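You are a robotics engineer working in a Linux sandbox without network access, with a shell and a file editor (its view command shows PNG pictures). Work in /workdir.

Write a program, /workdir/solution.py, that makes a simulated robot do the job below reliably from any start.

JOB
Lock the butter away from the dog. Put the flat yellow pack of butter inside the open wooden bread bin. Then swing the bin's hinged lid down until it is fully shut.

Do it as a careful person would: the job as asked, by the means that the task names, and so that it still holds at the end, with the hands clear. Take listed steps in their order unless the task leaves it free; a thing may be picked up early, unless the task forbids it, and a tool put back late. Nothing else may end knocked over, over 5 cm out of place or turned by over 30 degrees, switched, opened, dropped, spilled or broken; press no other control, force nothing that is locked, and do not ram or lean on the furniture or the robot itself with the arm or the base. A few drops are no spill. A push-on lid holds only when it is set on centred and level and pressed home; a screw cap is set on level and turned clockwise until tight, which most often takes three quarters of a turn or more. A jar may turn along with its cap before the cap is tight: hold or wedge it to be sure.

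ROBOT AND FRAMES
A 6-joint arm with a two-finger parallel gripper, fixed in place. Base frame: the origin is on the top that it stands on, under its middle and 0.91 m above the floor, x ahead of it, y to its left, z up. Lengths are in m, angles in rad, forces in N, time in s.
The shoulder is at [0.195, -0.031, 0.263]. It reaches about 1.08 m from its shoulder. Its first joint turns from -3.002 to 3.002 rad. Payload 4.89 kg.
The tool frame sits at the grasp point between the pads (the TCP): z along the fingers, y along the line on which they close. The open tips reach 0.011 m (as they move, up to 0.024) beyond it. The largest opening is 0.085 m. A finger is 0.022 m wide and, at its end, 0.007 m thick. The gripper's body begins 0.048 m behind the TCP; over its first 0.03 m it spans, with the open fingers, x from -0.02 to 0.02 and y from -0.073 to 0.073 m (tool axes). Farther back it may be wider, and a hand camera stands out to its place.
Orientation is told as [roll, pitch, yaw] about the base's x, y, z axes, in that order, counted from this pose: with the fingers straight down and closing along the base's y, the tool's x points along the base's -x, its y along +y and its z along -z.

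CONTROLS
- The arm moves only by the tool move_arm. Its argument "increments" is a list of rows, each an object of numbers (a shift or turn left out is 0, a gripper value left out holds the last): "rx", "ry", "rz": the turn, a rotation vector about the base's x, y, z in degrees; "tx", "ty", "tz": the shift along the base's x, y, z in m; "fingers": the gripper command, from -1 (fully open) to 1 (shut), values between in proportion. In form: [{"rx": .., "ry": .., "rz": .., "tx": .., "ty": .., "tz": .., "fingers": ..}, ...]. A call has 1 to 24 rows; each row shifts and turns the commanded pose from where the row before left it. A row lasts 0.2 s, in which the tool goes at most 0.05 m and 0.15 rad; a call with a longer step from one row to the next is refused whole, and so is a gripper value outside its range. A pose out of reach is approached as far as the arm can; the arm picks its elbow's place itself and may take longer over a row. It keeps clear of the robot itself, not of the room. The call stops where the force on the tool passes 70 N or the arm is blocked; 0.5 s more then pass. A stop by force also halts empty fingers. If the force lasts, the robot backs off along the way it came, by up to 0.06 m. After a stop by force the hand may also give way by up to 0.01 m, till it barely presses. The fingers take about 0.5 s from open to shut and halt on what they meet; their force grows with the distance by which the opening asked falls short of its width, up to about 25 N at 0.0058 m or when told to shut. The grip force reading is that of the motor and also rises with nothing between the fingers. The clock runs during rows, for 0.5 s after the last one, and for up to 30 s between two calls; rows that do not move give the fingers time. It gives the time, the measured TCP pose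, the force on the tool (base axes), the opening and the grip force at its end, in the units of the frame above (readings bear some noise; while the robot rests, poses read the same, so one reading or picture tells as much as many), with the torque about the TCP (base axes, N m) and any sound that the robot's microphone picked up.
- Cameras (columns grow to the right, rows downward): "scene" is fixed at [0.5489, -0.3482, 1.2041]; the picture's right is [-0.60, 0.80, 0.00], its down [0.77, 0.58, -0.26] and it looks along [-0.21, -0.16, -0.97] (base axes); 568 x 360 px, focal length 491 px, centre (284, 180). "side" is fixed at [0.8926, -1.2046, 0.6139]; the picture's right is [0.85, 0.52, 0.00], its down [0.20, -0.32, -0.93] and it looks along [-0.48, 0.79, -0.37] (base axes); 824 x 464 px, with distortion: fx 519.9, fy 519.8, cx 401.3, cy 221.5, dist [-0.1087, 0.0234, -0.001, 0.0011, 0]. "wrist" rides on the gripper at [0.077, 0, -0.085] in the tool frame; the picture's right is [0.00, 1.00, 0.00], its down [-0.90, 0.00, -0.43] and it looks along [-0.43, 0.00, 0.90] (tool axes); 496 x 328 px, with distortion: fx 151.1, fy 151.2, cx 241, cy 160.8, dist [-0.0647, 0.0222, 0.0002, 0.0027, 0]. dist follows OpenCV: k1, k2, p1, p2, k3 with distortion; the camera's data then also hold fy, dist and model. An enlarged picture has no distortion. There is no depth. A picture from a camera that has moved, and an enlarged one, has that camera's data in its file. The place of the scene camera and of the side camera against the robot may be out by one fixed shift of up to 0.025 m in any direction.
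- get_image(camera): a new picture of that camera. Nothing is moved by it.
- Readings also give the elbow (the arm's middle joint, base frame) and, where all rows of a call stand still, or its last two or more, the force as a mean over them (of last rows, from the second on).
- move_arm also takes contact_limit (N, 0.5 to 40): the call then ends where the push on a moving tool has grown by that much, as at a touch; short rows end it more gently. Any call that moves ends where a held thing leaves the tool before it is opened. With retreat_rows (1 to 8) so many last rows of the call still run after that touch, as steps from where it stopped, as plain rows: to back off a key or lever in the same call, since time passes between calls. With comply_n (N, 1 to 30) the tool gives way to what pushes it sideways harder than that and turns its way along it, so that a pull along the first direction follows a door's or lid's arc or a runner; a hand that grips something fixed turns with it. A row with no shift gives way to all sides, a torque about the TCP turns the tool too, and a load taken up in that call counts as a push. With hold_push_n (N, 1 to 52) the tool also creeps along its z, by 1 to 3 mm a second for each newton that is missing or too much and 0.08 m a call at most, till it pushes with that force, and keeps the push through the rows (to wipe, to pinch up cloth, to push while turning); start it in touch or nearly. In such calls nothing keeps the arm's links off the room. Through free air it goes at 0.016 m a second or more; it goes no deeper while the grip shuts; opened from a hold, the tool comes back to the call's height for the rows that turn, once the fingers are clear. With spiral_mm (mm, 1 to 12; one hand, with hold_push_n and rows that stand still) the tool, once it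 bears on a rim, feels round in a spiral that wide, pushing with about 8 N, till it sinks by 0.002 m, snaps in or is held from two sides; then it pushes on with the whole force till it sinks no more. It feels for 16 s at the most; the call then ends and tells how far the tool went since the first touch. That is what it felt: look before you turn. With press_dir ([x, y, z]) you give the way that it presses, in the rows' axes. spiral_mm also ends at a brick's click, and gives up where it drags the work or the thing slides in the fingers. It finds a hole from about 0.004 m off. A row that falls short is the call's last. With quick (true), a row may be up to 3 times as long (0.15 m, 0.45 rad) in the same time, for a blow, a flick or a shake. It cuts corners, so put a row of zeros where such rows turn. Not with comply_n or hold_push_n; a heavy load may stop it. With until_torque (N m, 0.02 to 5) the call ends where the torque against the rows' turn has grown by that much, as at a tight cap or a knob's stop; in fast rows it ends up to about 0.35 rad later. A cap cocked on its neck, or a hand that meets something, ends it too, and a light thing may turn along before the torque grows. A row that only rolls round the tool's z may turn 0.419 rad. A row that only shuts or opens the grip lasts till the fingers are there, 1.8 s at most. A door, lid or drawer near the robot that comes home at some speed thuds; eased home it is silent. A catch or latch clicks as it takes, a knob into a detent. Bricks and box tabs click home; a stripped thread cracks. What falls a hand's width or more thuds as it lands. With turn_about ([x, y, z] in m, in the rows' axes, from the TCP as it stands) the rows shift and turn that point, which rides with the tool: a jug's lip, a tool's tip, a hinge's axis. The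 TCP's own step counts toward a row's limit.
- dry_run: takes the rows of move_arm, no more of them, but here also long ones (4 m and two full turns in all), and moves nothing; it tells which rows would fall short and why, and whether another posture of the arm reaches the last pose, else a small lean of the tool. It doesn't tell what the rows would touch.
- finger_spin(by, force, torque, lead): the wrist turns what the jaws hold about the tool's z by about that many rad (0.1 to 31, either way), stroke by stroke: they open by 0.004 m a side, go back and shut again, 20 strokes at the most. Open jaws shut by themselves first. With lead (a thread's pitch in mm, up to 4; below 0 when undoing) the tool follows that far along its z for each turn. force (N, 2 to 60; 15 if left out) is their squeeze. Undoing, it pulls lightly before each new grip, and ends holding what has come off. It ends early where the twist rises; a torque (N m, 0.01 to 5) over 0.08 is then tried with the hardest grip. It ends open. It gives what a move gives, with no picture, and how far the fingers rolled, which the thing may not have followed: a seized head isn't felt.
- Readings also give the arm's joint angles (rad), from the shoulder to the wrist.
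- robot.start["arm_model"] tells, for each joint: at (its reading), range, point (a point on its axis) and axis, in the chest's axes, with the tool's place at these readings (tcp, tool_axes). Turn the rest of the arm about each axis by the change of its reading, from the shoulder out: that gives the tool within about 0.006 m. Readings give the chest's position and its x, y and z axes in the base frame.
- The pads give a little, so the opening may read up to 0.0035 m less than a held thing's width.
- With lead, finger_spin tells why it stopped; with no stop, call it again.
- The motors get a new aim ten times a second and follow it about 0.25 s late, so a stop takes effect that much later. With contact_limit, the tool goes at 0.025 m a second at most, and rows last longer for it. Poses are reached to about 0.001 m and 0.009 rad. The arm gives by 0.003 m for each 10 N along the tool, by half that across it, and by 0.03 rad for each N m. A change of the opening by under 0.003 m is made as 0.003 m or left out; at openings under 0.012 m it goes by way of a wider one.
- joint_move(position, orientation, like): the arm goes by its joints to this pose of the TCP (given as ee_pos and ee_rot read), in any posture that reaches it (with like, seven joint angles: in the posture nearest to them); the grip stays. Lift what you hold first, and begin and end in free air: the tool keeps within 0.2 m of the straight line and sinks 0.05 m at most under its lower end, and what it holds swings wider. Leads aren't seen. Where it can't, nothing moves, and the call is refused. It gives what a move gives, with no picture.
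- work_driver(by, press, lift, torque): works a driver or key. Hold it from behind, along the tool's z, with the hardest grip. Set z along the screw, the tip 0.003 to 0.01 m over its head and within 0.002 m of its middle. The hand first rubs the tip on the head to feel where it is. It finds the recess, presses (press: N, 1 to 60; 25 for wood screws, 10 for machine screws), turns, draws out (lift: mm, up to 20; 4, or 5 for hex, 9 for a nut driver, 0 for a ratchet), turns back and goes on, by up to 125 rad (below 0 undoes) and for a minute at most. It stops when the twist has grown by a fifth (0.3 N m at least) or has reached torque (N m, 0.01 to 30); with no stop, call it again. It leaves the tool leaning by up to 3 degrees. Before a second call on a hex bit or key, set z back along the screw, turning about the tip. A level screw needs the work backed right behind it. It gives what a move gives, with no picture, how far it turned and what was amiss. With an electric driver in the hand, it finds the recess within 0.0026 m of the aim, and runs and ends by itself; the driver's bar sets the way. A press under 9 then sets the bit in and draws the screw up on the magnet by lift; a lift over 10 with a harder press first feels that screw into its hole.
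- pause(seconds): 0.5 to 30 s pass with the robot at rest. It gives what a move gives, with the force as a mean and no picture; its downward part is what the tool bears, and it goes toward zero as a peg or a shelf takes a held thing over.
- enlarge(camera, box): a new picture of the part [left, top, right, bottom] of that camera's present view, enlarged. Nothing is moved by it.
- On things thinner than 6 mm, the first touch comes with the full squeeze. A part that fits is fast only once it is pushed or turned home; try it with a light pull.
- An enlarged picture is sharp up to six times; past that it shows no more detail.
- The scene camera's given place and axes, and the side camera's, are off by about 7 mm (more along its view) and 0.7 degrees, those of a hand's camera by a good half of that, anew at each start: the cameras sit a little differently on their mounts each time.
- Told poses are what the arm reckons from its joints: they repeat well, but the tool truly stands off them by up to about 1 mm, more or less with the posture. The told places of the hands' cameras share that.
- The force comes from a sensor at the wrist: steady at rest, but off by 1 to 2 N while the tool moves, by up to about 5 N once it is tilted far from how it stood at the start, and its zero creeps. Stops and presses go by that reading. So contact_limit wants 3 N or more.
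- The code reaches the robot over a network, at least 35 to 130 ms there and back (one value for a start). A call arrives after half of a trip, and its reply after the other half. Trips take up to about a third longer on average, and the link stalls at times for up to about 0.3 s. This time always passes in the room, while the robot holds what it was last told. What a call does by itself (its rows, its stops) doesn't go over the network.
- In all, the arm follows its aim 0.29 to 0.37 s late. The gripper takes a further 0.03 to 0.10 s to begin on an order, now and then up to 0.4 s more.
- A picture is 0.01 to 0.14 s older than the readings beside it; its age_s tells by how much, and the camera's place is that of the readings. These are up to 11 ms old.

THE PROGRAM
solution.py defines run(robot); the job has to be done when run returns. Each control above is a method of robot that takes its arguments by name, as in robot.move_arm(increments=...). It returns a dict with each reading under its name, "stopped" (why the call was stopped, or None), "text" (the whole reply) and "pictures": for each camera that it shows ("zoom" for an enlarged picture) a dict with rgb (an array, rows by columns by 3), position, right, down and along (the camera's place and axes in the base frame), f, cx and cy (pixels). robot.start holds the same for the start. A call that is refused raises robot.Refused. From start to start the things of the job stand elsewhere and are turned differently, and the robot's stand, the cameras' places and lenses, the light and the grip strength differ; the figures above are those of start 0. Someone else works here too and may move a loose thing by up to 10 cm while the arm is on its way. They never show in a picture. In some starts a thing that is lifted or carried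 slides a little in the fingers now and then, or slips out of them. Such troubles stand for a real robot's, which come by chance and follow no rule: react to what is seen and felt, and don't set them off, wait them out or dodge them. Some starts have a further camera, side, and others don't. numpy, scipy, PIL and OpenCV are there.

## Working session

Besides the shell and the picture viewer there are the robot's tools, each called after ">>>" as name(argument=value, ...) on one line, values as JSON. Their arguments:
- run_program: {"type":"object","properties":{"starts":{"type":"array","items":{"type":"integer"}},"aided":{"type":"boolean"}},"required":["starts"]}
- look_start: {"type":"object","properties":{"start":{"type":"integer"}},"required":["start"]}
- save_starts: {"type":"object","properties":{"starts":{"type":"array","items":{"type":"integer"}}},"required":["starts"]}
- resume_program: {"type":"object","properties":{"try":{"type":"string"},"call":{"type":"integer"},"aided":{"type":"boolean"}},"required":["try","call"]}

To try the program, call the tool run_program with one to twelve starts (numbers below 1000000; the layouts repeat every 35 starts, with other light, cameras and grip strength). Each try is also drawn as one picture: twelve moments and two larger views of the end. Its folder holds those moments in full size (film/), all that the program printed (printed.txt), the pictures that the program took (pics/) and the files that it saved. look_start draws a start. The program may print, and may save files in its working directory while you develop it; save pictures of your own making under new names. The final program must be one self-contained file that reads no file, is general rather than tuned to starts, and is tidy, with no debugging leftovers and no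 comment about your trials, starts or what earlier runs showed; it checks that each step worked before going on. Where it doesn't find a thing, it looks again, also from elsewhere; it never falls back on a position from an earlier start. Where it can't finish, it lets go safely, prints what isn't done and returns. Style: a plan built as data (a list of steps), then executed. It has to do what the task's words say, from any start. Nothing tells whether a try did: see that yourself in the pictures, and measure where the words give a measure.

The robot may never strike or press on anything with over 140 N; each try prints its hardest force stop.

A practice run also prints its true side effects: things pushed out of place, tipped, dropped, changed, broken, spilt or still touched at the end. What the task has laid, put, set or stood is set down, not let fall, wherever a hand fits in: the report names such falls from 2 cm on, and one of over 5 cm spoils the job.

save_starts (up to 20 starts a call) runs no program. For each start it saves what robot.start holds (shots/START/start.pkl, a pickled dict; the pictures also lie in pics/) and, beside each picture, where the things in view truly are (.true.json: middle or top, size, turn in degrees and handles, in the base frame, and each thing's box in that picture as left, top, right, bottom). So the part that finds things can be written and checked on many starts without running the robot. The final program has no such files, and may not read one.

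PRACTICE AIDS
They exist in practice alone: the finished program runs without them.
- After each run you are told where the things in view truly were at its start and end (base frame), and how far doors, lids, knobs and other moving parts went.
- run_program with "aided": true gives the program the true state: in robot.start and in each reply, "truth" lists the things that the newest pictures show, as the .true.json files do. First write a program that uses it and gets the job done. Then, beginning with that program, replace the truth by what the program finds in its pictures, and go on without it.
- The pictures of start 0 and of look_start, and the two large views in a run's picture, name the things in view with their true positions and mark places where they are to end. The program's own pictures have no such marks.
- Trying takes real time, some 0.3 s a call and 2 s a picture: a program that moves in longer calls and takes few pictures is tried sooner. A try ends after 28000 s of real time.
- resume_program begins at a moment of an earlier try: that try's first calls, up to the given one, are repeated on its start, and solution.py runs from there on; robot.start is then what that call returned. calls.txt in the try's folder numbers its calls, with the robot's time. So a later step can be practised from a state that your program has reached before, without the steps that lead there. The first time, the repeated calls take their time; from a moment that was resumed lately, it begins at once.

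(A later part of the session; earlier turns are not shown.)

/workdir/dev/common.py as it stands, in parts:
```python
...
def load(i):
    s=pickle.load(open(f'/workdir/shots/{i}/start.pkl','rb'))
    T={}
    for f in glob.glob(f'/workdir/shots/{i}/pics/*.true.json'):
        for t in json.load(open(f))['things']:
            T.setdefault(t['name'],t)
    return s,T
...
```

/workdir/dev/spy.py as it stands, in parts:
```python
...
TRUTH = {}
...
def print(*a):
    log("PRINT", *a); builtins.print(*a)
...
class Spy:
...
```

```bash
cd /workdir; cat dev/p2_move.py; head -c 6000 runs/016_start34/log.txt; cat runs/016_start34/calls.txt | head -40
```

```text
# -------------------------------------------------------------------------------------- moving

FULLY_OPEN = 0.085
FINGERS_DOWN = np.diag([-1.0, 1.0, -1.0])       # the tool's axes at zero roll, pitch and yaw

# The open hand as balls in the tool's frame: x, y, z and radius.
HAND = np.array(
    [(x, side * y, z, 0.0) for x in (-0.012, 0.012) for side in (-1, 1)
     for y, z in ((0.051, 0.012), (0.055, -0.015))]
    + [(x, side * y, z, 0.0) for x in (-0.02, 0.0, 0.02) for side in (-1, 1)
       for y, z in ((0.066, -0.032), (0.073, -0.048), (0.073, -0.078))]
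    + [(0.083, 0.0, -0.097, 0.022), (-0.035, 0.0, -0.09, 0.024)]
    + [(0.0, 0.0, z, 0.043) for z in np.arange(-0.09, -0.28, -0.03)])
LOADED_HAND = np.vstack([HAND, (0.0, 0.0, 0.005, 0.07)])
TIP_REACH, TIP_RADIUS = 0.015, 0.013            # the shut fingertips as one ball beyond the TCP


class Trouble(Exception):
    """A step did not work."""


def pose(position, yaw, pitch=0.0, roll=0.0):
    """A pose of the tool: x, y, z, roll, pitch and yaw."""
    return np.array([*position, roll, pitch, yaw], float)


def tool_axes(tool):
    return turn("xyz", tool[3:]) @ FINGERS_DOWN


def raised(tool, height):
    return tool + [0, 0, height, 0, 0, 0]


def at_height(tool, z):
    return raised(tool, z - tool[2])


def by_tips(tool):
    """The pose that has the shut fingertips where this one has the TCP."""
    return np.append(tool[:3] - TIP_REACH * tool_axes(tool)[:, 2], tool[3:])


def samples(path, shift=0.02, twist=0.1):
    """Evenly spaced poses along a path, its first pose left out."""
    poses = []
    for start, end in zip(path, path[1:]):
        change = end - start
        count = max(np.linalg.norm(change[:3]) / shift, np.abs(change[3:]).sum() / twist, 1)
        poses.extend(np.linspace(start, end, int(np.ceil(count - 1e-6)) + 1)[1:])
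    return poses


def clearance(poses, boxes, balls=HAND):
    """The least gap between the boxes and the hand at any of the poses."""
    centres = np.array([tool[:3] + balls[:, :3] @ tool_axes(tool).T for tool in poses])
    return min((box.distance(centres) - balls[:, 3]).min() for box in boxes)


class Arm:
    """The robot's controls in terms of whole poses, with its latest readings."""

    def __init__(self, robot):
        self.robot = robot
        self.state = robot.start
        self.casts = {name: colour_cast(picture) for name, picture in robot.start["pictures"].items()}
        self.fixed_cameras = sorted(set(self.casts) - {"wrist"})
        model = robot.start["arm_model"]
        self.pivot = np.array(model["point"][0][:2])
        self.side_offset = np.dot(np.subtract(model["tcp"], model["point"][0]), model["axis"][1])

    @property
    def tool(self):
        """The measured pose, its yaw counted through as the wrist is wound."""
        joints = self.state["joint angles"]
        wound = joints[0] - joints[-1]
        roll, pitch, yaw = self.state["ee_rot"]
        return pose(self.state["ee_pos"], wound + wrap(yaw - wound), pitch, roll)

    @property
    def opening(self):
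        return self.state["grip_width"]

    def heading(self, position):
        """The first joint's angle with the hand upright over a position."""
        x, y = position[:2] - self.pivot
        return np.arctan2(y, x) - np.arcsin(min(self.side_offset / np.hypot(x, y), 1.0))

    def unwound(self, tool):
        """The same pose, with the yaw that keeps the last joint within its range."""
        heading = self.heading(tool)
        return np.append(tool[:5], heading + wrap(tool[5] - heading))

    def rows(self, path, shift, twist):
        poses = [self.tool] + samples([self.tool, *map(self.unwound, path)], shift, twist)
        rows = []
        for start, end in zip(poses, poses[1:]):
            twisted = Rotation.from_matrix(tool_axes(end) @ tool_axes(start).T).as_rotvec(degrees=True)
            values = map(float, [*(end - start)[:3], *twisted])
            rows.append(dict(zip(("tx", "ty", "tz", "rx", "ry", "rz"), values)))
        return rows

    def reaches(self, *path):
        reply = self.robot.dry_run(increments=self.rows(path, 0.2, 0.8))
        return "fall short" not in reply["text"]

    def move(self, *path, speed=0.2, **options):
        """Go through the poses; tells why the robot stopped early, or None."""
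        rows = self.rows(path, 0.2 * speed, 0.14)
        for first in range(0, len(rows), 24):
            self.state = self.robot.move_arm(increments=rows[first:first + 24], **options)
            if self.state["stopped"]:
                return self.state["stopped"].split(";")[0]
        if np.linalg.norm(self.tool[:3] - path[-1][:3]) > 0.01:
            return "the arm fell short of its goal"
        return None

    def go(self, *path, **options):
        stopped = self.move(*path, **options)
        if stopped:
            raise Trouble(stopped)

    def set_opening(self, width):
        fingers = float(np.clip(1 - 2 * width / FULLY_OPEN, -1, 1))
        self.state = self.robot.move_arm(increments=[{"fingers": fingers}, {}, {}])

    def steady_force(self):
        self.state = self.robot.pause(seconds=0.5)
        return np.array(self.state["contact_force"])

    def view(self, camera, hidden=None):
        picture = self.robot.get_image(camera=camera)["pictures"][camera]
        return View(picture, self.casts[camera], hidden)
1 views_for_bin picture scene
  SEE bin 0.6516 0.6160 yaw 45.5 match 0.98 lid 79.9 ERR -3.3 -15.3 0.5
2 measure_bin move_ 10 t 3.2 [0.5824, 0.4742, 0.4203] [0.0, -0.3, 0.79] F [0.3, -1.4, -0.2] w 0.085 B [0.281, 0.153, 0.023] -53.0 tilt 0 lid 80.0
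3 measure_bin picture wrist
  SEE bin 0.6447 0.6315 yaw 44.8 match 0.90 lid 78.3 ERR 2.9 0.6 -0.2
4 places_for_pack picture scene
  SEE pack 0.2951 0.1315 yaw 127.0 match 0.93 h 0.045 foot 0.0 ERR -25.6 1.7 -0.0
5 find_pack move_ 8 t 5.9 [0.4589, 0.2944, 0.4203] [0.0, 0.5, 0.78] F [0.7, 0.9, -0.4] w 0.085 B [0.281, 0.153, 0.023] -53.0 tilt 0 lid 80.0
6 find_pack picture wrist
  SEE pack 0.2828 0.1523 yaw 127.3 match 0.95 h 0.065 foot 0.0 ERR -1.7 -1.0 0.3
7 best_grasp would fall short: row 6 (row 6: the arm would meet the robot's body; short by 0.047 m and 0.0 rad; no clear po
8 best_grasp would fall short: row 6 (row 6: the arm would meet the robot's body; short by 0.048 m and 0.0 rad; no clear po
9 best_drag would fall short: row 3, 4, 5, 6, 7 (row 3: the arm would meet the robot's body; short by 0.061 m and 0.157 ra
11 make_room move_ 3 t 8.4 [0.4589, 0.2945, 0.4201] [0.0, 0.5, 0.78] F [0.9, 1.1, -0.4] w 0.0 B [0.281, 0.153, 0.023] -53.0 tilt 0 lid 80.0
12 make_room move_ 21 t 13.3 [0.2879, 0.1457, 0.1405] [0.0, -0.5, 2.35] F [0.4, -0.7, -1.1] w 0.0 B [0.281, 0.153, 0.023] -53.0 tilt 0 lid 80.0
13 make_room move_ 24 t 19.0 [0.2884, 0.148, 0.0711] [-0.0, -0.5, 2.36] F [0.4, -0.3, -0.4] w 0.0 B [0.281, 0.153, 0.022] -53.0 tilt 0 rel [16  2 47] lid 80.0 stopped in row 24: the force on the tool changed by as much as was asked
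14 make_room move_ 1 t 19.9 [0.2884, 0.148, 0.0711] [-0.0, -0.5, 2.36] F [-1.0, 0.1, 7.1] w 0.0 B [0.281, 0.153, 0.022] -53.0 tilt 0 rel [16  2 47] lid 80.0
15 make_room move_ 20 t 20.9 [0.2937, 0.1521, 0.0709] [0.0, -0.5, 2.36] F [0.5, -0.1, 1.0] w 0.0 B [0.282, 0.154, 0.022] -53.0 tilt 0 rel [15  7 48] lid 80.0 stops so far: 1, the hardest at 70 N stopped in row 3: the force on the tool passed its limit at 70 N (the readings are from after the stop)
16 make_room move_ 2 t 22.1 [0.2936, 0.1518, 0.1415] [0.0, -0.49, 2.36] F [0.4, -0.4, -1.4] w 0.0 B [0.282, 0.154, 0.023] -53.0 tilt 0 lid 80.0 stops so far: 1, the hardest at 70 N
17 make_room move_ 3 t 24.0 [0.2936, 0.1518, 0.1415] [0.0, -0.5, 2.36] F [0.4, -0.3, -2.0] w 0.085 B [0.282, 0.154, 0.023] -53.0 tilt 0 lid 80.0 stops so far: 1, the hardest at 70 N
18 places_for_pack picture scene
  SEE pack 0.2948 0.1323 yaw 126.9 match 0.89 h 0.045 foot 0.0 ERR -25.1 2.8 -0.1
19 find_pack move_ 21 t 29.1 [0.459, 0.2948, 0.4205] [-0.0, 0.51, 0.78] F [0.2, 0.4, -0.7] w 0.085 B [0.282, 0.154, 0.023] -53.0 tilt 0 lid 80.0 stops so far: 1, the hardest at 70 N
20 find_pack picture wrist
  SEE pack 0.2830 0.1530 yaw 127.5 match 0.95 h 0.065 foot 0.0 ERR -1.4 -0.2 0.5
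21 best_grasp would fall short: row 6 (row 6: the arm would meet the robot's body; short by 0.042 m and 0.0 rad; no clear po
22 best_grasp would fall short: row 6 (row 6: the arm would meet the robot's body; short by 0.047 m and 0.0 rad; no clear po
PRINT Could not line up over the pack: there is no room to grip the pack where it now lies.
23 free_hand move_ 3 t 30.6 [0.459, 0.2947, 0.4206] [-0.0, 0.5, 0.78] F [0.2, 0.2, -0.8] w 0.085 B [0.282, 0.154, 0.023] -53.0 tilt 0 lid 80.0 stops so far: 1, the hardest at 70 N
24 free_hand move_ 3 t 32.2 [0.459, 0.2947, 0.4206] [-0.0, 0.5, 0.78] F [0.2, 0.3, -0.6] w 0.085 B [0.282, 0.154, 0.023] -53.0 tilt 0 lid 80.0 stops so far: 1, the hardest at 70 N
25 places_for_pack picture scene
  SEE pack 0.2950 0.1323 yaw 126.9 match 0.92 h 0.045 foot 0.0 ERR -25.1 2.6 -0.1
26 find_pack move_ 3 t 33.6 [0.4581, 0.2942, 0.4205] [0.01, 0.5, 0.79] F [0.8, 0.1, -1.2] w 0.085 B [0.282, 0.154, 0.023] -53.0 tilt 0 lid 80.0 stops so far: 1, the hardest at 70 N
27 find_pack picture wrist
  SEE pack 0.2801 0.1514 yaw 125.7 match 0.87 h 0.045 foot 0.0 ERR -1.0 3.0 -1.3
28 best_grasp would fall short: row 6 (row 6: the arm would meet the robot's body; short by 0.075 m and 0.0 rad; no clear po
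29 best_grasp would fall short: row 6 (row 6: the arm would meet the robot's body; short by 0.072 m and 0.0 rad; no clear po
30 best_drag would fall short: row 3, 4, 5, 6, 7 (row 3: the arm would meet the robot's body; short by 0.063 m and 0.175 ra
32 make_room move_ 3 t 35.9 [0.4581, 0.2944, 0.4198] [0.0, 0.5, 0.78] F [0.7, 0.2, -0.3] w 0.0 B [0.282, 0.154, 0.023] -53.0 tilt 0 lid 80.0 stops so far: 1, the hardest at 70 N
33 make_room move_ 21 t 40.9 [0.2847, 0.1468, 0.1409] [0.0, -0.5, 2.35] F [0.5, -0.8, -1.3] w 0.0 B [0.282, 0.154, 0.023] -53.0 tilt 0 lid 80.0 stops so far: 1, the hardest at 70 N
34 make_room move_ 24 t 46.5 [0.2852, 0.1465, 0.0709] [0.0, -0.5, 2.35] F [-1.0, -0.9, -0.1] w 0.0 B [0.282, 0.154, 0.022] -53.0 tilt 0 rel [17 -3 47] lid 80.0 stops so far: 1, the hardest at 70 N stopped in row 24: the force on the tool changed by as much as was asked
35 make_room move_ 1 t 47.5 [0.2853, 0.1464, 0.0709] [0.0, -0.5, 2.35] F [-2.2, -0.5, 7.3] w 0.0 B [0.282, 0.154, 0.022] -53.0 tilt 0 rel [17 -3 47] lid 80.0 stops so far: 1, the hardest at 70 N
36 make_room move_ 20 t 52.2 [0.4527, 0.3133, 0.071] [0.0, -0.5, 2.35] F [-2.6, -4.4, 8.3] w 0.0 B [0.449, 0.321, 0.022] -53.0 tilt 0 rel [16 -3 47] lid 80.0 stops so far: 1, the hardest at 70 N
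37 make_room move_ 2 t 53.3 [0.453, 0.3149, 0.1381] [0.0, -0.5, 2.36] F [0.4, -0.7, -1.7] w 0.0 B [0.449, 0.321, 0.023] -53.0 tilt 0 lid 80.0 stops so far: 1, the hardest at 70 N
38 make_room move_ 3 t 55.2 [0.453, 0.315, 0.1381] [0.0, -0.5, 2.36] F [0.5, -0.5, -1.6] w 0.085 B [0.449, 0.321, 0.023] -53.0 tilt 0 lid 80.0 stops so far: 1, the hardest at 70 N
39 places_for_pack picture scene
  SEE pack 0.4624 0.3030 yaw 126.8 match 0.86 h 0.045 foot 0.0 ERR -22.5 0.1 -0.2
40 find_pack move_ 17 t 59.5 [0.462, 0.3022, 0.4199] [0.0, -0.0, 0.78] F [-0.3, -0.7, -1.3] w 0.085 B [0.449, 0.321, 0.023] -53.0 tilt 0 lid 80.0 stops so far: 1, the hardest at 70 N
41 find_pack picture wris1 0.1 s get_image
2 3.2 s move_arm
3 3.3 s get_image
4 3.5 s get_image
5 5.9 s move_arm
6 6.0 s get_image
7 6.1 s dry_run
8 6.2 s dry_run
9 6.2 s dry_run
10 6.3 s dry_run
11 8.4 s move_arm
12 13.3 s move_arm
13 19.0 s move_arm
14 19.9 s move_arm
15 20.9 s move_arm
16 22.1 s move_arm
17 24.0 s move_arm
18 24.1 s get_image
19 29.1 s move_arm
20 29.1 s get_image
21 29.2 s dry_run
22 29.3 s dry_run
23 30.6 s move_arm
24 32.2 s move_arm
25 32.2 s get_image
26 33.6 s move_arm
27 33.7 s get_image
28 33.8 s dry_run
29 33.9 s dry_run
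30 33.9 s dry_run
31 34.0 s dry_run
32 35.9 s move_arm
33 40.9 s move_arm
34 46.5 s move_arm
35 47.5 s move_arm
36 52.2 s move_arm
37 53.3 s move_arm
38 55.2 s move_arm
39 55.3 s get_image
40 59.5 s move_arm
```

```bash
cd /workdir; cat dev/spy.py; cat dev/summ.py; python3 - <<'E'
import pickle,numpy as np
h=pickle.load(open('runs/016_start34/hist.pkl','rb'))
print(type(h),len(h))
print(h[0].keys() if isinstance(h[0],dict) else h[0])
E
```

```text
import pickle, sys, builtins
TRUTH = {}
def log(*a):
    with open("log.txt", "a") as f: builtins.print(*a, file=f)
def print(*a):
    log("PRINT", *a); builtins.print(*a)
def _noted(name, kind):
    orig = getattr(View, name)
    def f(view, *a, **k):
        m = orig(view, *a, **k)
        if m is None: log("  SEE", kind, None); return m
        if kind == "held":
            log(f"  SEE held along {m.along*1e3:.1f} aside {m.aside*1e3:.1f} below {m.below*1e3:.1f}"); return m
        ev = view.wood if kind == "bin" else view.butter
        t = TRUTH.get("bread bin inside" if kind == "bin" else "salted butter box")
        out = f"  SEE {kind} {m.x:.4f} {m.y:.4f} yaw {np.degrees(m.yaw):.1f} match {view.match(m, ev):.2f} " + (f"lid {np.degrees(m.lid):.1f}" if kind == "bin" else f"h {m.size[2]} foot {m.foot}")
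        if t:
            c = t.get("centre", t.get("top")); e = turn("z", m.yaw).T @ [m.x - c[0], m.y - c[1], 0] * 1e3
            out += f" ERR {e[0]:.1f} {e[1]:.1f} {np.degrees(wrap(2*(m.yaw - np.radians(t['yaw'])))/2):.1f}"
        log(out); return m
    setattr(View, name, f)
_noted("find_bin", "bin"); _noted("find_pack", "pack"); _noted("find_held", "held")
class Spy:
    def __init__(s, robot):
        s.robot = robot; s.start = robot.start; s.Refused = robot.Refused; s.n = 0; s.state = robot.start; s.take(robot.start); s.hist = []
        for c, p in robot.start["pictures"].items(): pickle.dump((p, dict(TRUTH), {k: robot.start[k] for k in ("ee_pos", "ee_rot", "grip_width")}), open(f"v000_{c}.pkl", "wb"))
    def take(s, r):
        for t in r.get("truth", []): TRUTH[t["name"]] = t
    def __getattr__(s, name):
        def call(**kw):
            r = getattr(s.robot, name)(**kw); s.n += 1; s.take(r)
            who = sys._getframe(1)
            while who.f_code.co_name in ("move", "go", "view", "set_opening", "steady_force", "reaches", "travel", "reach_in", "has_room", "<genexpr>", "look_at_bin"): who = who.f_back
            who = f"{who.f_code.co_name}"
            if "ee_pos" in r and name != "get_image":
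                s.state = r; b = TRUTH.get("salted butter box"); extra = ""; rel = None
                if b:
                    rel = (np.array(b["centre"]) - r["ee_pos"]) @ turn("xyz", r["ee_rot"]) @ FINGERS_DOWN
                    extra = f"B {b['centre']} {b['yaw']} tilt {b['tilt']}" + (f" rel {np.round(rel * 1e3).astype(int)}" if np.linalg.norm(rel) < 0.06 else "") + f" lid {TRUTH['bread bin lid']['now']}"
                other = [l for l in r["text"].split("\n") if l.split(":")[0] not in ("t", "ee_pos", "ee_rot", "contact_force", "wrist_torque", "grip_width", "grip_force", "joint angles", "elbow", "chest position", "chest axes") and not l.startswith(("joints allow", "mean force"))]; other = [o.split(";")[0] for o in other]
                log(s.n, who, name[:5], len(kw.get("increments", [])), "t", r["t"], np.round(r["ee_pos"], 4).tolist(), np.round(r["ee_rot"], 2).tolist(), "F", r["contact_force"], "w", r["grip_width"], extra, *other)
                s.hist.append(dict(rows=kw.get("increments"), text=r["text"], n=s.n, who=who, t=r["t"], pos=r["ee_pos"], rot=r["ee_rot"], w=r["grip_width"], F=r["contact_force"], stopped=r["stopped"], rel=rel, truth=dict(TRUTH), q=r["joint angles"]))
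                pickle.dump(s.hist, open("hist.pkl", "wb"))
            elif name == "dry_run" and "short" in r["text"]: log(s.n, who, r["text"][:110])
            for c, p in r.get("pictures", {}).items():
                pickle.dump((p, dict(TRUTH), {k: s.state[k] for k in ("ee_pos", "ee_rot", "grip_width")}), open(f"v{s.n:03d}_{c}.pkl", "wb")); log(s.n, who, "picture", c)
            return r
        return call
_run = run
def run(robot):
    _run(Spy(robot))
import sys,glob,pickle,numpy as np,os,re
from scipy.spatial.transform import Rotation as Rot
def back(p,R):
    w=p+R.apply([0,0,0.263])-[0.06,0,0.263]; r=np.sqrt(max(w[0]**2+w[1]**2-0.134**2,1e-6))-0.1; z=w[2]; d=min(np.hypot(r,z),0.816)
    return -0.425*np.cos(np.arctan2(z,r)+np.arccos(np.clip((0.425**2+d*d-0.392**2)/(0.85*d),-1,1)))
for d in sorted(glob.glob(f'/workdir/runs/{sys.argv[1]}_start*'),key=lambda d:int(d.split('start')[-1])):
    if not os.path.exists(d+'/hist.pkl'): print(d,'no hist'); continue
    H=pickle.load(open(d+'/hist.pkl','rb')); ev=[]; prev=None
    for h in H:
        T=h['truth']
        if 'salted butter box' not in T or 'bread bin inside' not in T: continue
        b=T['salted butter box']; B=T['bread bin inside']; C=np.array(B.get('centre',B.get('top'))); a=np.radians(B['yaw']); c=np.array(b['centre'])
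        loc=lambda p:'(%.3f,%.3f,%.3f)'%((p-C)[:2]@[np.cos(a),np.sin(a)],(p-C)[:2]@[-np.sin(a),np.cos(a)],p[2])
        held=0.04<h['w']<0.07 and np.linalg.norm(h['rel'])<0.06
        if prev:
            ph,pc,pC,pa,pheld=prev
            if np.linalg.norm(C-pC)>0.002 or abs(a-pa)>0.02: ev.append(f"{h['n']}:{h['who']} BIN moved {np.linalg.norm(C-pC)*1e3:.0f}mm {np.degrees(a-pa):.0f}deg")
            if held and pheld and np.linalg.norm(h['rel']-ph['rel'])>0.003: ev.append(f"{h['n']}:{h['who']} slide {np.round((h['rel']-ph['rel'])*1e3).astype(int).tolist()} tilt {b['tilt']}")
            if not held and not pheld and np.linalg.norm(c-pc)>0.004: ev.append(f"{h['n']}:{h['who']} moved {loc(pc)}->{loc(c)}")
            if h['stopped'] and 'left' in h['stopped']: ev.append(f"{h['n']}:{h['who']} SLIP hand {loc(np.array(h['pos']))} pack {loc(c)} tilt {b['tilt']}")
            if h['who']=='make_room' and h['stopped']: ev.append(f"{h['n']} drag-touch {np.round(h['rot'],1).tolist()}")
            if held and not pheld and (abs(h['rot'][0])+abs(h['rot'][1])>0.05): ev.append(f"{h['n']} lean {np.round(h['rot'][:2],2).tolist()} F {h['F']}")
        prev=(h,c,C,a,held)
    worst=-1
    for a_,b_ in zip(H,H[1:]):
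        if not b_.get('rows') or not prev: continue
        p=np.array(a_['pos']); R=Rot.from_euler('xyz',a_['rot'])
        for r in b_['rows']:
            p=p+[r.get(k,0) for k in('tx','ty','tz')]; R=Rot.from_rotvec([r.get(k,0) for k in('rx','ry','rz')],degrees=True)*R
            worst=max(worst,back(p,R))
    pr=[l[6:].strip() for l in open(d+'/log.txt') if l.startswith('PRINT')]
    lid=[h for h in H if h['who']=='swing_lid' and h['stopped']]
    end=f"end {loc(c)} tilt {b['tilt']} lid {T['bread bin lid']['now']}" if prev else ''
    print(d.split('start')[-1], f"t {H[-1]['t']:.0f} elbow {worst:.2f}", end, 'touch',[h['pos'][2] for h in lid], '|', '; '.join(ev), '|', ' / '.join(p[10:80] if p.startswith('Could') else p if not p.startswith('Done') else 'Done' for p in pr))
<class 'list'> 47
dict_keys(['rows', 'text', 'n', 'who', 't', 'pos', 'rot', 'w', 'F', 'stopped', 'rel', 'truth', 'q'])
```

```bash
cd /workdir; cat dev/p1_see.py
```

```text
"""Put the pack of butter into the bread bin, then swing the bin's lid shut.

The pack and the bin are found by fitting box models to their outlines: roughly in the fixed
cameras, closely in the hand's camera. The job itself is the list PLAN at the end of the file.
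Lengths are in metres and angles in radians.
"""
import itertools
from dataclasses import dataclass, replace
from typing import Callable

import cv2
import numpy as np
from scipy.optimize import minimize
from scipy.spatial.transform import Rotation

# ---------------------------------------------------------------------------------- the things

PACK_FLAT = (0.110, 0.065, 0.045)       # length, width and height as the pack lies
PACK_ON_SIDE = (0.110, 0.045, 0.065)
PACK_ON_END = (0.065, 0.045, 0.110)

# The bin's axes: u along the hinge, v from the front towards the hinge, z up.
BIN_HALF_U, BIN_HALF_V, BIN_RIM = 0.170, 0.110, 0.130
BOARD = 0.012                           # thickness of the walls, the floor and the lid
HINGE = np.array([0.0, BIN_HALF_V, 0.144])
LID_OPEN = np.radians(80)               # first guess; the angle is measured
BREAD_TOP = 0.025


def turn(axis, angle):
    return Rotation.from_euler(axis, angle).as_matrix()


def wrap(angle):
    return (angle + np.pi) % (2 * np.pi) - np.pi


def on_lid(radius, above, angle):
    """v and z of the point at `radius` from the hinge and `above` the lid's outer face."""
    return (HINGE + turn("x", -angle) @ [0.0, -radius, above])[1:]


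@dataclass
class Box:
    centre: np.ndarray
    axes: np.ndarray
    half: np.ndarray

    def corners(self):
        signs = np.array(list(itertools.product((-1, 1), repeat=3)))
        return self.centre + (signs * self.half) @ self.axes.T

    def distance(self, points):
        """Distance of each point from the box, below zero inside it."""
        beyond = np.abs((points - self.centre) @ self.axes) - self.half
        return np.linalg.norm(np.maximum(beyond, 0), axis=-1) + np.minimum(beyond.max(axis=-1), 0)


@dataclass
class Pack:
    x: float
    y: float
    yaw: float
    size: tuple = PACK_FLAT
    foot: float = 0.0

    STEPS = {"x": 0.01, "y": 0.01, "yaw": 0.2}

    @property
    def centre(self):
        return np.array([self.x, self.y, self.foot + self.size[2] / 2])

    def boxes(self):
        return [Box(self.centre, turn("z", self.yaw), np.array(self.size) / 2)]


@dataclass
class HeldPack:
    """The pack between the fingers: its middle, counted from the TCP along its own axes."""
    tcp: np.ndarray
    axes: np.ndarray
    size: tuple
    along: float = 0.0
    aside: float = 0.0
    below: float = 0.0

    STEPS = {"along": 0.006, "aside": 0.003, "below": 0.006}

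    def boxes(self):
        centre = self.tcp + self.axes @ [self.along, self.aside, self.below]
        return [Box(centre, self.axes, np.array(self.size) / 2)]


@dataclass
class Bin:
    x: float
    y: float
    yaw: float
    lid: float = LID_OPEN

    STEPS = {"x": 0.02, "y": 0.02, "yaw": 0.1, "lid": 0.1}

    @property
    def axes(self):
        return turn("z", self.yaw)

    def point(self, u, v, z):
        return np.array([self.x, self.y, 0.0]) + self.axes @ [u, v, z]

    def local(self, point):
        return (point - np.array([self.x, self.y, 0.0])) @ self.axes

    def surrounds(self, point):
        return (np.abs(self.local(point)[:2]) < [BIN_HALF_U, BIN_HALF_V]).all()

    def boxes(self):
        body = Box(self.point(0, 0, BIN_RIM / 2), self.axes,
                   np.array([BIN_HALF_U, BIN_HALF_V, BIN_RIM / 2]))
        angle = abs(self.lid)
        lid = Box(self.point(0, *on_lid(BIN_HALF_V, -BOARD / 2, angle)),
                  self.axes @ turn("x", -angle), np.array([BIN_HALF_U, BIN_HALF_V, BOARD / 2]))
        return [body, lid]


# -------------------------------------------------------------------------------------- seeing

# What the hand may cover in its own camera: outlines in units of the focal length.
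OPEN_HAND = np.array([(-2.0, 1.3), (-1.0, 0.36), (-0.62, 0.27), (-0.48, 0.07), (-0.28, 0.07),
                      (-0.28, 0.56), (0.28, 0.56), (0.28, 0.07), (0.48, 0.07), (0.62, 0.27),
                      (1.0, 0.36), (2.0, 1.3)])
PALM = np.array([(-2.0, 1.3), (-2.0, 0.56), (2.0, 0.56), (2.0, 1.3)])


def chroma(rgb):
    """Per pixel: log of red over green, and of green over blue."""
    logs = np.log(cv2.GaussianBlur(rgb.astype(np.float32), (0, 0), 0.8) + 8)
    return logs[..., :2] - logs[..., 1:]


def colour_cast(picture):
    """The chroma that dull grey things have in this camera."""
    colours = chroma(picture["rgb"])
    dull = (np.abs(colours).max(axis=2) < 0.3) & (picture["rgb"][..., 1] < 150)
    return np.median(colours[dull], axis=0) if dull.any() else np.zeros(2)


def solid(evidence):
    """A mask of the positive evidence without its specks."""
    return cv2.morphologyEx(np.uint8(evidence > 0), cv2.MORPH_OPEN, np.ones((3, 3), np.uint8))


class View:
    """A picture without its distortion, and how far each pixel speaks for butter or for wood."""

    def __init__(self, picture, cast, hidden=None):
        self.origin = np.array(picture["position"])
        self.axes = np.array([picture["right"], picture["down"], picture["along"]])
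        self.focal = np.array([picture["f"], picture.get("fy", picture["f"])])
        self.middle = np.array([picture["cx"], picture["cy"]]) - 0.5
        rgb = np.ascontiguousarray(picture["rgb"])
        self.seen = np.ones(rgb.shape[:2], np.uint8)
        if "dist" in picture:
            matrix = np.eye(3)
            matrix[:2, :2], matrix[:2, 2] = np.diag(self.focal), self.middle
            rgb, self.seen = (cv2.undistort(image, matrix, np.array(picture["dist"], float))
                              for image in (rgb, self.seen))
        if hidden is not None:
            cv2.fillPoly(self.seen, [np.int32(hidden * self.focal + self.middle)], 0)

        red, yellow = np.moveaxis(chroma(rgb) - cast, 2, 0)
        lemon = yellow - 1.3 * red
        butter = np.minimum.reduce([(yellow - 0.26) / 0.08, (lemon - 0.12) / 0.05, red / 0.04])
        wood = np.minimum((red + yellow - 0.30) / 0.10, (red - 0.10) / 0.05)
        wood[rgb[..., 0] > 245] = np.maximum(wood[rgb[..., 0] > 245], 0.2)    # glare hides colour
        self.butter = np.float32(np.clip(butter, -1, 1) * self.seen)
        self.wood = np.float32(np.clip(wood, -1, 1) * self.seen * (butter < 0))

    def on_level(self, pixel, z):
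        """Where the ray through a pixel meets the height z; None if it runs flat or upward."""
        ray = np.append((np.array(pixel) - self.middle) / self.focal, 1) @ self.axes
        if ray[2] > -0.1:
            return None
        return self.origin + ray * (z - self.origin[2]) / ray[2]

    def outline(self, boxes, near=0.02):
        """A mask, from 0 to 255, of the pixels that the boxes cover."""
        mask = np.zeros_like(self.seen)
        for box in boxes:
            points = (box.corners() - self.origin) @ self.axes.T
            front, behind = points[points[:, 2] >= near], points[points[:, 2] < near]
            if len(front) == 0:
                continue
            cuts = [a + (b - a) * (a[2] - near) / (a[2] - b[2]) for a in front for b in behind]
            points = np.vstack([front, *cuts])
            pixels = np.clip(points[:, :2] / points[:, 2:] * self.focal + self.middle, -2e4, 2e4)
            cv2.fillConvexPoly(mask, cv2.convexHull(np.int32(pixels * 16)), 255, cv2.LINE_AA, 4)
        return mask

    def fit(self, thing, evidence, steps=None, rounds=250):
        """Shift and turn a model till its outline holds the most evidence: (score, model)."""
        steps = steps or thing.STEPS

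        def varied(change):
            return replace(thing, **{name: getattr(thing, name) + step * amount
                                     for (name, step), amount in zip(steps.items(), change)})

        def cost(change):
            mask = self.outline(varied(change).boxes())
            x, y, w, h = cv2.boundingRect(mask)
            return -float((mask[y:y + h, x:x + w] * evidence[y:y + h, x:x + w]).sum()) / 255

        simplex = np.vstack([np.zeros(len(steps)), np.eye(len(steps))])
        best = minimize(cost, simplex[0], method="Nelder-Mead", options={
            "initial_simplex": simplex, "maxfev": rounds, "xatol": 0.01, "fatol": 0.5})
        return -best.fun, varied(best.x)

    def match(self, thing, evidence):
        """From 0 to 1: how well the evidence fills a model's outline and ends at its border."""
        mask = np.uint8(self.outline(thing.boxes()) > 127)
        width = 2 * int(2 + 0.1 * np.sqrt(mask.sum())) + 1
        around = cv2.dilate(mask, np.ones((width, width), np.uint8)) > 0
        inside = (mask > 0) & (evidence != 0)
        if inside.sum() < max(40, 0.25 * mask.sum()):
            return 0.0
        return (inside & (evidence > 0)).sum() / (inside | (around & (evidence > 0))).sum()

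    def patches(self, evidence, z, least_area, count):
        """The places at height z of the largest patches of evidence, given in square metres."""
        _, _, stats, middles = cv2.connectedComponentsWithStats(solid(evidence))
        places = []
        for index in 1 + np.argsort(-stats[1:, cv2.CC_STAT_AREA]):
            place = self.on_level(middles[index], z)
            if place is not None and np.hypot(*place[:2]) < 1.3:
                scale = (place - self.origin) @ self.axes[2] / self.focal[0]
                if stats[index, cv2.CC_STAT_AREA] * scale ** 2 > least_area:
                    places.append(place)
        return places[:count]

    def find_bin(self, guess=None, least_match=0.55):
        """The bin, sought near a guess or else in the whole picture; None if nothing fits."""
        if guess is None:
            starts = [Bin(*place[:2], yaw) for place in self.patches(self.wood, BIN_RIM, 0.015, 3)
                      for yaw in np.radians(np.arange(0, 360, 30))]
            steps = {"x": 0.04, "y": 0.04, "yaw": 0.2}
            fits = [self.fit(start, self.wood, steps, rounds=50) for start in starts]
            starts = [model for _, model in sorted(fits, key=lambda fit: -fit[0])[:4]]
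        else:
            starts = [replace(guess, lid=angle) for angle in (0.0, LID_OPEN / 2, LID_OPEN)]
        fits = [self.fit(self.fit(start, self.wood)[1], self.wood) for start in starts]
        if not fits:
            return None
        model = max(fits, key=lambda fit: fit[0])[1]
        if self.match(model, self.wood) < least_match:
            return None
        return replace(model, lid=abs(model.lid))

    def find_pack(self, foot=0.0, least_match=0.4):
        """The pack, resting at the height `foot` on any of its faces; None if nothing fits."""
        found = []
        for place in self.patches(self.butter, foot + 0.035, 0.0015, 3):
            for size, favour in ((PACK_FLAT, 0.08), (PACK_ON_SIDE, 0.0), (PACK_ON_END, 0.0)):
                fits = [self.fit(Pack(*place[:2], yaw, size, foot), self.butter, rounds=40)
                        for yaw in np.radians([0, 45, 90, 135])]
                model = self.fit(max(fits, key=lambda fit: fit[0])[1], self.butter)[1]
                found.append((self.match(model, self.butter) + favour, model))
        match, model = max(found, key=lambda fit: fit[0], default=(0.0, None))
        return model if match > least_match else None

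    def find_held(self, guess):
        """The pack between the fingers, its printed labels filled in; None if nothing fits."""
        patches = cv2.findContours(solid(self.butter), cv2.RETR_EXTERNAL, cv2.CHAIN_APPROX_NONE)[0]
        if not patches:
            return None
        hull = cv2.convexHull(max(patches, key=cv2.contourArea))
        evidence = cv2.fillConvexPoly(-np.ones_like(self.butter), hull, 1) * self.seen
        model = self.fit(self.fit(guess, evidence)[1], evidence)[1]
        return model if self.match(model, evidence) > 0.75 else None
```

```bash
cd /workdir; python3 - <<'E'
import pickle,numpy as np
h=pickle.load(open('runs/016_start34/hist.pkl','rb'))
for e in h:
    if e['n'] in (12,13,14,15,16,33,34,35,36):
        print(e['n'],e['q'],e['F']); 
        if e['n'] in (15,36): print(e['text']); print(e['rows'][:3])
print([ (k,{kk:vv for kk,vv in v.items() if kk!='box'}) for k,v in h[5]['truth'].items()])
E
cat dev/sheet.py; ls runs/016_start34 runs/016_start34/film
```

```text
12 [-0.237, -0.168, 0.0, 2.559, 1.953, 1.314, -2.644] [0.4, -0.7, -1.1]
13 [-0.229, 0.099, 0.0, 2.639, 2.304, 1.312, -2.646] [0.4, -0.3, -0.4]
14 [-0.229, 0.101, 0.0, 2.637, 2.304, 1.312, -2.646] [-1.0, 0.1, 7.1]
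15 [-0.206, 0.115, 0.0, 2.62, 2.306, 1.309, -2.623] [0.5, -0.1, 1.0]
t: 20.9
ee_pos: [0.2937, 0.1521, 0.0709]
ee_rot: [0.002, -0.497, 2.359]
contact_force: [0.5, -0.1, 1.0]
wrist_torque: [0.11, 0.09, -0.01]
grip_width: 0.0
grip_force: 29.5
joint angles: [-0.206, 0.115, 0.0, 2.62, 2.306, 1.309, -2.623]
elbow: [0.109, -0.0029, 0.6848]
joints allow a turn about the tool's z of: [5.585, -0.349]
chest position: [0.0, -0.0002, 0.2632]
chest axes: [[1.0, 0.0, 0.0], [0.0, 1.0, 0.0], [0.0, 0.0, 1.0]]
stops so far: 1, the hardest at 70 N
stopped in row 3: the force on the tool passed its limit at 70 N (the readings are from after the stop); the commanded pose is now the measured one
[{'tx': 0.008285801241591062, 'ty': 0.008227539024663194, 'tz': 0.0, 'rx': -0.01094780868584371, 'ry': 0.006797067908199059, 'rz': -0.017434488726269404}, {'tx': 0.008285801241591118, 'ty': 0.008227539024663222, 'tz': 0.0, 'rx': -0.010945167770552822, 'ry': 0.006801955058525129, 'rz': -0.01743511692201021}, {'tx': 0.008285801241591118, 'ty': 0.008227539024663194, 'tz': 0.0, 'rx': -0.010942524656575501, 'ry': 0.006806841169326386, 'rz': -0.01743574513492183}]
16 [-0.206, -0.15, 0.0, 2.545, 1.969, 1.309, -2.623] [0.4, -0.4, -1.4]
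33 [-0.236, -0.18, 0.0, 2.567, 1.953, 1.314, -2.642] [0.5, -0.8, -1.3]
34 [-0.237, 0.091, 0.0, 2.648, 2.304, 1.316, -2.642] [-1.0, -0.9, -0.1]
35 [-0.237, 0.093, 0.0, 2.646, 2.302, 1.316, -2.644] [-2.2, -0.5, 7.3]
36 [0.199, 0.487, 0.0, 2.066, 2.255, 1.164, -2.218] [-2.6, -4.4, 8.3]
t: 52.2
ee_pos: [0.4527, 0.3133, 0.071]
ee_rot: [0.005, -0.499, 2.354]
contact_force: [-2.6, -4.4, 8.3]
wrist_torque: [0.08, 0.1, -0.02]
grip_width: 0.0
grip_force: 30.3
joint angles: [0.199, 0.487, 0.0, 2.066, 2.255, 1.164, -2.218]
elbow: [0.2531, 0.0459, 0.6389]
joints allow a turn about the tool's z of: [5.236, -0.698]
chest position: [0.0, -0.0002, 0.2632]
chest axes: [[1.0, 0.0, 0.0001], [0.0, 1.0, 0.0001], [-0.0001, -0.0001, 1.0]]
stops so far: 1, the hardest at 70 N
[{'tx': 0.008395713813209582, 'ty': 0.008352868923931667, 'tz': 0.0, 'rx': -0.002040006222928429, 'ry': -0.0020113156192526492, 'rz': 0.012928249946024584}, {'tx': 0.008395713813209638, 'ty': 0.008352868923931667, 'tz': 0.0, 'rx': -0.0020395523366790015, 'ry': -0.002011775876132205, 'rz': 0.012928249946039123}, {'tx': 0.008395713813209582, 'ty': 0.008352868923931667, 'tz': 0.0, 'rx': -0.0020390983465951133, 'ry': -0.0020122360305789544, 'rz': 0.012928249946026302}]
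[('salted butter box', {'name': 'salted butter box', 'centre': [0.281, 0.153, 0.022], 'size': [0.11, 0.065, 0.045], 'yaw': -53.0, 'tilt': 0, 'foot_top_z': [0.0, 0.045]}), ('bread bin inside', {'name': 'bread bin inside', 'top': [0.643, 0.629, 0.012], 'size': [0.3, 0.18], 'yaw': 45.0}), ('bread bin lid', {'name': 'bread bin lid', 'centre': [0.584, 0.689, 0.253], 'handles': [[0.577, 0.696, 0.334]], 'moves': 'turns', 'axis': [-0.71, -0.71, 0.0], 'pivot': [0.566, 0.707, 0.144], 'now': 80.0, 'shut_open': [0.0, 88.0]}), ('spray trigger', {'name': 'spray trigger', 'centre': [0.311, 0.65, 0.213], 'handles': [[0.307, 0.646, 0.2]], 'moves': 'turns', 'axis': [0.71, -0.71, 0.0], 'pivot': [0.317, 0.657, 0.24], 'now': -0.0, 'shut_open': [0.0, 22.0]}), ('bread bin', {'name': 'bread bin', 'centre': [0.643, 0.629, 0.065], 'size': [0.34, 0.22, 0.13], 'yaw': 45.0, 'tilt': 0, 'foot_top_z': [0.0, 0.13]}), ('slice of bread', {'name': 'slice of bread', 'centre': [0.591, 0.576, 0.019], 'corners': [[0.595, 0.644, 0.022], [0.523, 0.577, 0.019], [0.598, 0.507, 0.023], [0.66, 0.572, 0.015]], 'top_z': 0.025}), ('lavender stalk', {'name': 'lavender stalk', 'centre': [0.233, 0.732, 0.314], 'size': [0.012, 0.012, 0.19], 'yaw': 44.0, 'tilt': 28, 'foot_top_z': [0.227, 0.401]}), ('kitchen spray bottle', {'name': 'kitchen spray bottle', 'centre': [0.334, 0.674, 0.134], 'size': [0.092, 0.05, 0.268], 'yaw': 45.0, 'tilt': 0, 'foot_top_z': [0.0, 0.268]}), ('garden notebook', {'name': 'garden notebook', 'centre': [0.03, 0.349, 0.004], 'size': [0.215, 0.128, 0.008], 'yaw': 53.0, 'tilt': 0, 'foot_top_z': [0.0, 0.008]}), ('pink measuring cup', {'name': 'pink measuring cup', 'centre': [0.141, 0.495, 0.024], 'size': [0.052, 0.052, 0.048], 'yaw': 45.0, 'tilt': 0, 'foot_top_z': [0.0, 0.048]}), ('small white bowl', {'name':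 'small white bowl', 'centre': [-0.083, 0.228, 0.023], 'size': [0.094, 0.089, 0.046], 'yaw': 45.0, 'tilt': 0, 'foot_top_z': [0.0, 0.046]}), ('bin liner roll', {'name': 'bin liner roll', 'centre': [0.285, 0.534, 0.028], 'size': [0.1, 0.078, 0.056], 'yaw': 13.0, 'tilt': 0, 'foot_top_z': [0.0, 0.056]}), ('extractor wall switch', {'name': 'extractor wall switch', 'centre': [-0.077, 0.39, 0.174], 'handles': [[-0.075, 0.388, 0.174]], 'moves': 'turns', 'axis': [0.71, 0.71, 0.0], 'pivot': [-0.08, 0.392, 0.173], 'now': -9.0, 'shut_open': [-9.0, 9.0]}), ('gate key', {'name': 'gate key', 'centre': [-0.135, 0.155, 0.002], 'size': [0.058, 0.018, 0.003], 'yaw': 10.0, 'tilt': 0, 'foot_top_z': [0.0, 0.003]})]
import sys,glob,pickle,cv2,numpy as np
d=sys.argv[1]; ims=[]
fs=sorted(glob.glob(d+'/v*.pkl')); 
if len(sys.argv)>2: fs=[f for f in fs if int(f.split('/')[-1][1:4]) in map(int,sys.argv[2:])]
for f in fs:
    if 'v000_s' in f and len(sys.argv)==2: continue
    im=cv2.resize(pickle.load(open(f,'rb'))[0]['rgb'][:,:,::-1].copy(),(372,246),interpolation=cv2.INTER_AREA); cv2.putText(im,f.split('/')[-1][1:4],(4,18),0,0.6,(0,0,255),2); ims.append(im)
c=min(4,len(ims)); ims+=[ims[0]*0]*(-len(ims)%c)
cv2.imwrite('/workdir/view/a.png',np.vstack([np.hstack(ims[i:i+c]) for i in range(0,len(ims),c)]))
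runs/016_start34:
calls.txt
film
film.png
hist.pkl
log.txt
pics
printed.txt
solution.py
v000_scene.pkl
v000_side.pkl
v000_wrist.pkl
v001_scene.pkl
v003_wrist.pkl
v004_scene.pkl
v006_wrist.pkl
v018_scene.pkl
v020_wrist.pkl
v025_scene.pkl
v027_wrist.pkl
v039_scene.pkl
v041_wrist.pkl
v044_wrist.pkl
v047_wrist.pkl
v052_wrist.pkl
v054_wrist.pkl
v056_wrist.pkl
v058_wrist.pkl
v069_wrist.pkl
v071_wrist.pkl
v079_wrist.pkl

runs/016_start34/film:
00_0s.png
01_4s.png
02_19s.png
03_29s.png
04_41s.png
05_52s.png
06_63s.png
07_76s.png
08_92s.png
09_104s.png
10_126s.png
11_135s.png
```

View /workdir/runs/016_start34/film/02_19s.png

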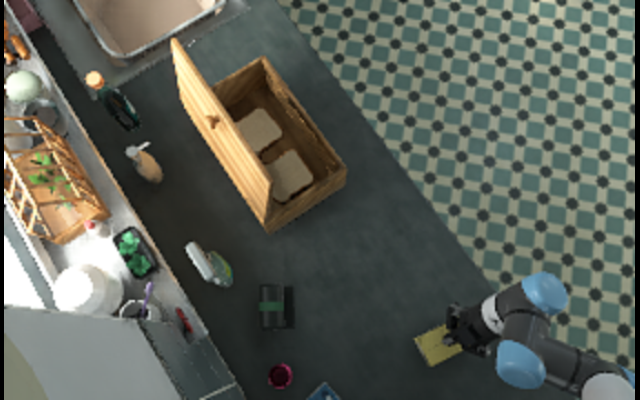

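```bash
cd /workdir/dev; cat mk.sh; cat > x_drag.py <<'E'

def run(robot):
    row={'tx': 0.008285801241591062, 'ty': 0.008227539024663194, 'tz': 0.0, 'rx': -0.01094780868584371, 'ry': 0.006797067908199059, 'rz': -0.017434488726269404}
    s=Spy(robot)
    r=s.move_arm(increments=[row]*20, hold_push_n=9, press_dir=[0,0,-1])
    print(r["text"])
E
./mk.sh x_drag.py
```

```text
#!/bin/bash
cd /workdir/dev
if [ "$1" = final ]; then cat p1_see.py p2_move.py p3_job.py > ../solution.py
else cat p1_see.py p2_move.py p3_job.py spy.py $1 > ../solution.py; fi
python -c "import ast;ast.parse(open('../solution.py').read())"
```

>>> resume_program(try="016_start34", call=14, aided=true)

```text
start 34: the program ran to its end; ended at 21 s after 1 calls; force stops 1, the hardest at 70 N; side effects: salted butter box is still touched; picture: runs/017_start34/film.png
truly, at the start (base frame, m): salted butter box middle [0.281, 0.153, 0.023], turned -53.0 degrees; bread bin inside top [0.643, 0.629, 0.012], turned 45.0 degrees; bread bin lid middle [0.584, 0.689, 0.253], turned to 80.0 degrees (shut 0.0, open 88.0)
truly, at the end (base frame, m): salted butter box middle [0.282, 0.154, 0.022], turned -53.0 degrees; bread bin inside top [0.643, 0.629, 0.012], turned 45.0 degrees; bread bin lid middle [0.584, 0.689, 0.253], turned to 80.0 degrees (shut 0.0, open 88.0); garden notebook middle [0.03, 0.349, 0.004], turned 53.0 degrees; pink measuring cup middle [0.141, 0.495, 0.024], turned 45.0 degrees; small white bowl middle [-0.083, 0.228, 0.023], turned 45.0 degrees; bin liner roll middle [0.285, 0.534, 0.028], turned 13.0 degrees; gate key middle [-0.135, 0.155, 0.002], turned 10.0 degrees
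truly, parts that move: bread bin lid turns from 0 (shut) to 88 (open) degrees: 80 at the start, 80 to 80 on the way, 80 at the end; spray trigger turns from 0 (shut) to 22 (open) degrees: -0 at the start, -0 to -0 on the way, -0 at the end; extractor wall switch turns from -9 (shut) to 9 (open) degrees: -9 at the start, -9 to -9 on the way, -9 at the end
t: 20.9
ee_pos: [0.2936, 0.1523, 0.0711]
ee_rot: [0.002, -0.498, 2.36]
contact_force: [0.2, 0.2, 0.7]
wrist_torque: [0.13, 0.08, -0.01]
grip_width: 0.0
grip_force: 29.8
joint angles: [-0.204, 0.115, 0.0, 2.62, 2.306, 1.309, -2.621]
elbow: [0.1091, -0.0029, 0.685]
joints allow a turn about the tool's z of: [5.585, -0.349]
chest position: [0.0, -0.0002, 0.2632]
chest axes: [[1.0, 0.0, 0.0], [0.0, 1.0, 0.0], [0.0, 0.0, 1.0]]
stops so far: 1, the hardest at 70 N
stopped in row 3: the force on the tool passed its limit at 70 N (the readings are from after the stop); the commanded pose is now the measured one
```

```bash
cd /workdir/dev; cat > x_drag.py <<'E'

def run(robot):
    row={'tx': 0.002, 'ty': 0.002}
    s=Spy(robot)
    for i in range(10):
        r=s.move_arm(increments=[row]*1, hold_push_n=9, press_dir=[0,0,-1])
        print(r["ee_pos"], r["contact_force"], r["wrist_torque"], r["stopped"], TRUTH["salted butter box"]["centre"], TRUTH["salted butter box"]["tilt"])
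    s.get_image(camera="wrist"); s.get_image(camera="side")
E
./mk.sh x_drag.py
```

```text
(no output)
```

>>> resume_program(try="016_start34", call=14, aided=true)

```text
start 34: the program ran to its end; ended at 29 s after 12 calls; force stops 0; side effects: salted butter box is still touched; picture: runs/018_start34/film.png
truly, at the start (base frame, m): salted butter box middle [0.281, 0.153, 0.023], turned -53.0 degrees; bread bin inside top [0.643, 0.629, 0.012], turned 45.0 degrees; bread bin lid middle [0.584, 0.689, 0.253], turned to 80.0 degrees (shut 0.0, open 88.0)
truly, at the end (base frame, m): salted butter box middle [0.301, 0.172, 0.022], turned -53.0 degrees; bread bin inside top [0.643, 0.629, 0.012], turned 45.0 degrees; bread bin lid middle [0.584, 0.689, 0.253], turned to 80.0 degrees (shut 0.0, open 88.0); garden notebook middle [0.03, 0.349, 0.004], turned 53.0 degrees; pink measuring cup middle [0.141, 0.495, 0.024], turned 45.0 degrees; bin liner roll middle [0.285, 0.534, 0.028], turned 13.0 degrees; small white bowl middle [-0.083, 0.228, 0.023], turned 45.0 degrees; gate key middle [-0.135, 0.155, 0.002], turned 10.0 degrees
truly, parts that move: bread bin lid turns from 0 (shut) to 88 (open) degrees: 80 at the start, 80 to 80 on the way, 80 at the end
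[0.2892, 0.1491, 0.071] [-3.6, -4.8, 10.9] [0.06, 0.17, 0.0] None [0.282, 0.154, 0.022] 0
[0.2912, 0.1509, 0.071] [-2.4, -4.1, 7.0] [0.18, 0.24, -0.01] None [0.284, 0.156, 0.022] 0
[0.293, 0.1526, 0.071] [-4.9, -4.4, 10.8] [0.18, 0.18, -0.04] None [0.286, 0.157, 0.022] 0
[0.2951, 0.1549, 0.0709] [-2.1, -4.3, 7.0] [0.15, 0.18, -0.01] None [0.288, 0.16, 0.022] 0
[0.2974, 0.1571, 0.0711] [-3.5, -5.3, 10.9] [0.13, 0.19, -0.02] None [0.29, 0.162, 0.022] 0
[0.2993, 0.1587, 0.0711] [-3.0, -3.1, 7.8] [0.08, 0.21, 0.03] None [0.292, 0.163, 0.022] 0
[0.3014, 0.161, 0.071] [-2.0, -3.9, 6.9] [0.1, 0.21, 0.02] None [0.294, 0.166, 0.022] 0
[0.3031, 0.1625, 0.0711] [-4.0, -3.6, 11.1] [0.06, 0.29, 0.03] None [0.296, 0.167, 0.022] 0
[0.3055, 0.1652, 0.0709] [-3.7, -4.1, 10.6] [0.05, 0.22, 0.01] None [0.298, 0.17, 0.022] 0
[0.3077, 0.1674, 0.0711] [-3.1, -3.5, 7.7] [0.11, 0.15, -0.01] None [0.3, 0.172, 0.022] 0
```

```bash
cd /workdir/dev; cat > x_drag.py <<'E'

def run(robot):
    row={'tx': 0.0042, 'ty': 0.0042}
    s=Spy(robot)
    for i in range(2):
        r=s.move_arm(increments=[row]*20, hold_push_n=9, press_dir=[0,0,-1])
        print(r["ee_pos"], r["contact_force"], r["wrist_torque"], r["stopped"], TRUTH["salted butter box"]["centre"], TRUTH["salted butter box"]["tilt"])
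E
./mk.sh x_drag.py
```

```text
(no output)
```

>>> resume_program(try="016_start34", call=14, aided=true)

```text
start 34: the program ran to its end; ended at 29 s after 2 calls; force stops 0; side effects: salted butter box is still touched; picture: runs/019_start34/film.png
truly, at the start (base frame, m): salted butter box middle [0.281, 0.153, 0.023], turned -53.0 degrees; bread bin inside top [0.643, 0.629, 0.012], turned 45.0 degrees; bread bin lid middle [0.584, 0.689, 0.253], turned to 80.0 degrees (shut 0.0, open 88.0)
truly, at the end (base frame, m): salted butter box middle [0.447, 0.319, 0.022], turned -51.0 degrees; bread bin inside top [0.643, 0.629, 0.012], turned 45.0 degrees; bread bin lid middle [0.584, 0.689, 0.253], turned to 80.0 degrees (shut 0.0, open 88.0); bin liner roll middle [0.285, 0.534, 0.028], turned 13.0 degrees; slice of bread middle [0.591, 0.576, 0.019]; pink measuring cup middle [0.141, 0.495, 0.024], turned 45.0 degrees; bread bin middle [0.643, 0.629, 0.065], turned 45.0 degrees; kitchen spray bottle middle [0.334, 0.674, 0.134], turned 45.0 degrees; slice of bread middle [0.687, 0.671, 0.019]; garden notebook middle [0.03, 0.349, 0.004], turned 53.0 degrees
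truly, parts that move: bread bin lid turns from 0 (shut) to 88 (open) degrees: 80 at the start, 80 to 80 on the way, 80 at the end; spray trigger turns from 0 (shut) to 22 (open) degrees: -0 at the start, -0 to -0 on the way, -0 at the end
[0.371, 0.2308, 0.071] [-4.1, -3.8, 10.0] [0.12, 0.2, 0.0] None [0.364, 0.235, 0.022] 0
[0.4553, 0.3151, 0.0709] [-3.7, -3.7, 9.1] [0.11, 0.21, -0.01] None [0.447, 0.319, 0.022] 0
```

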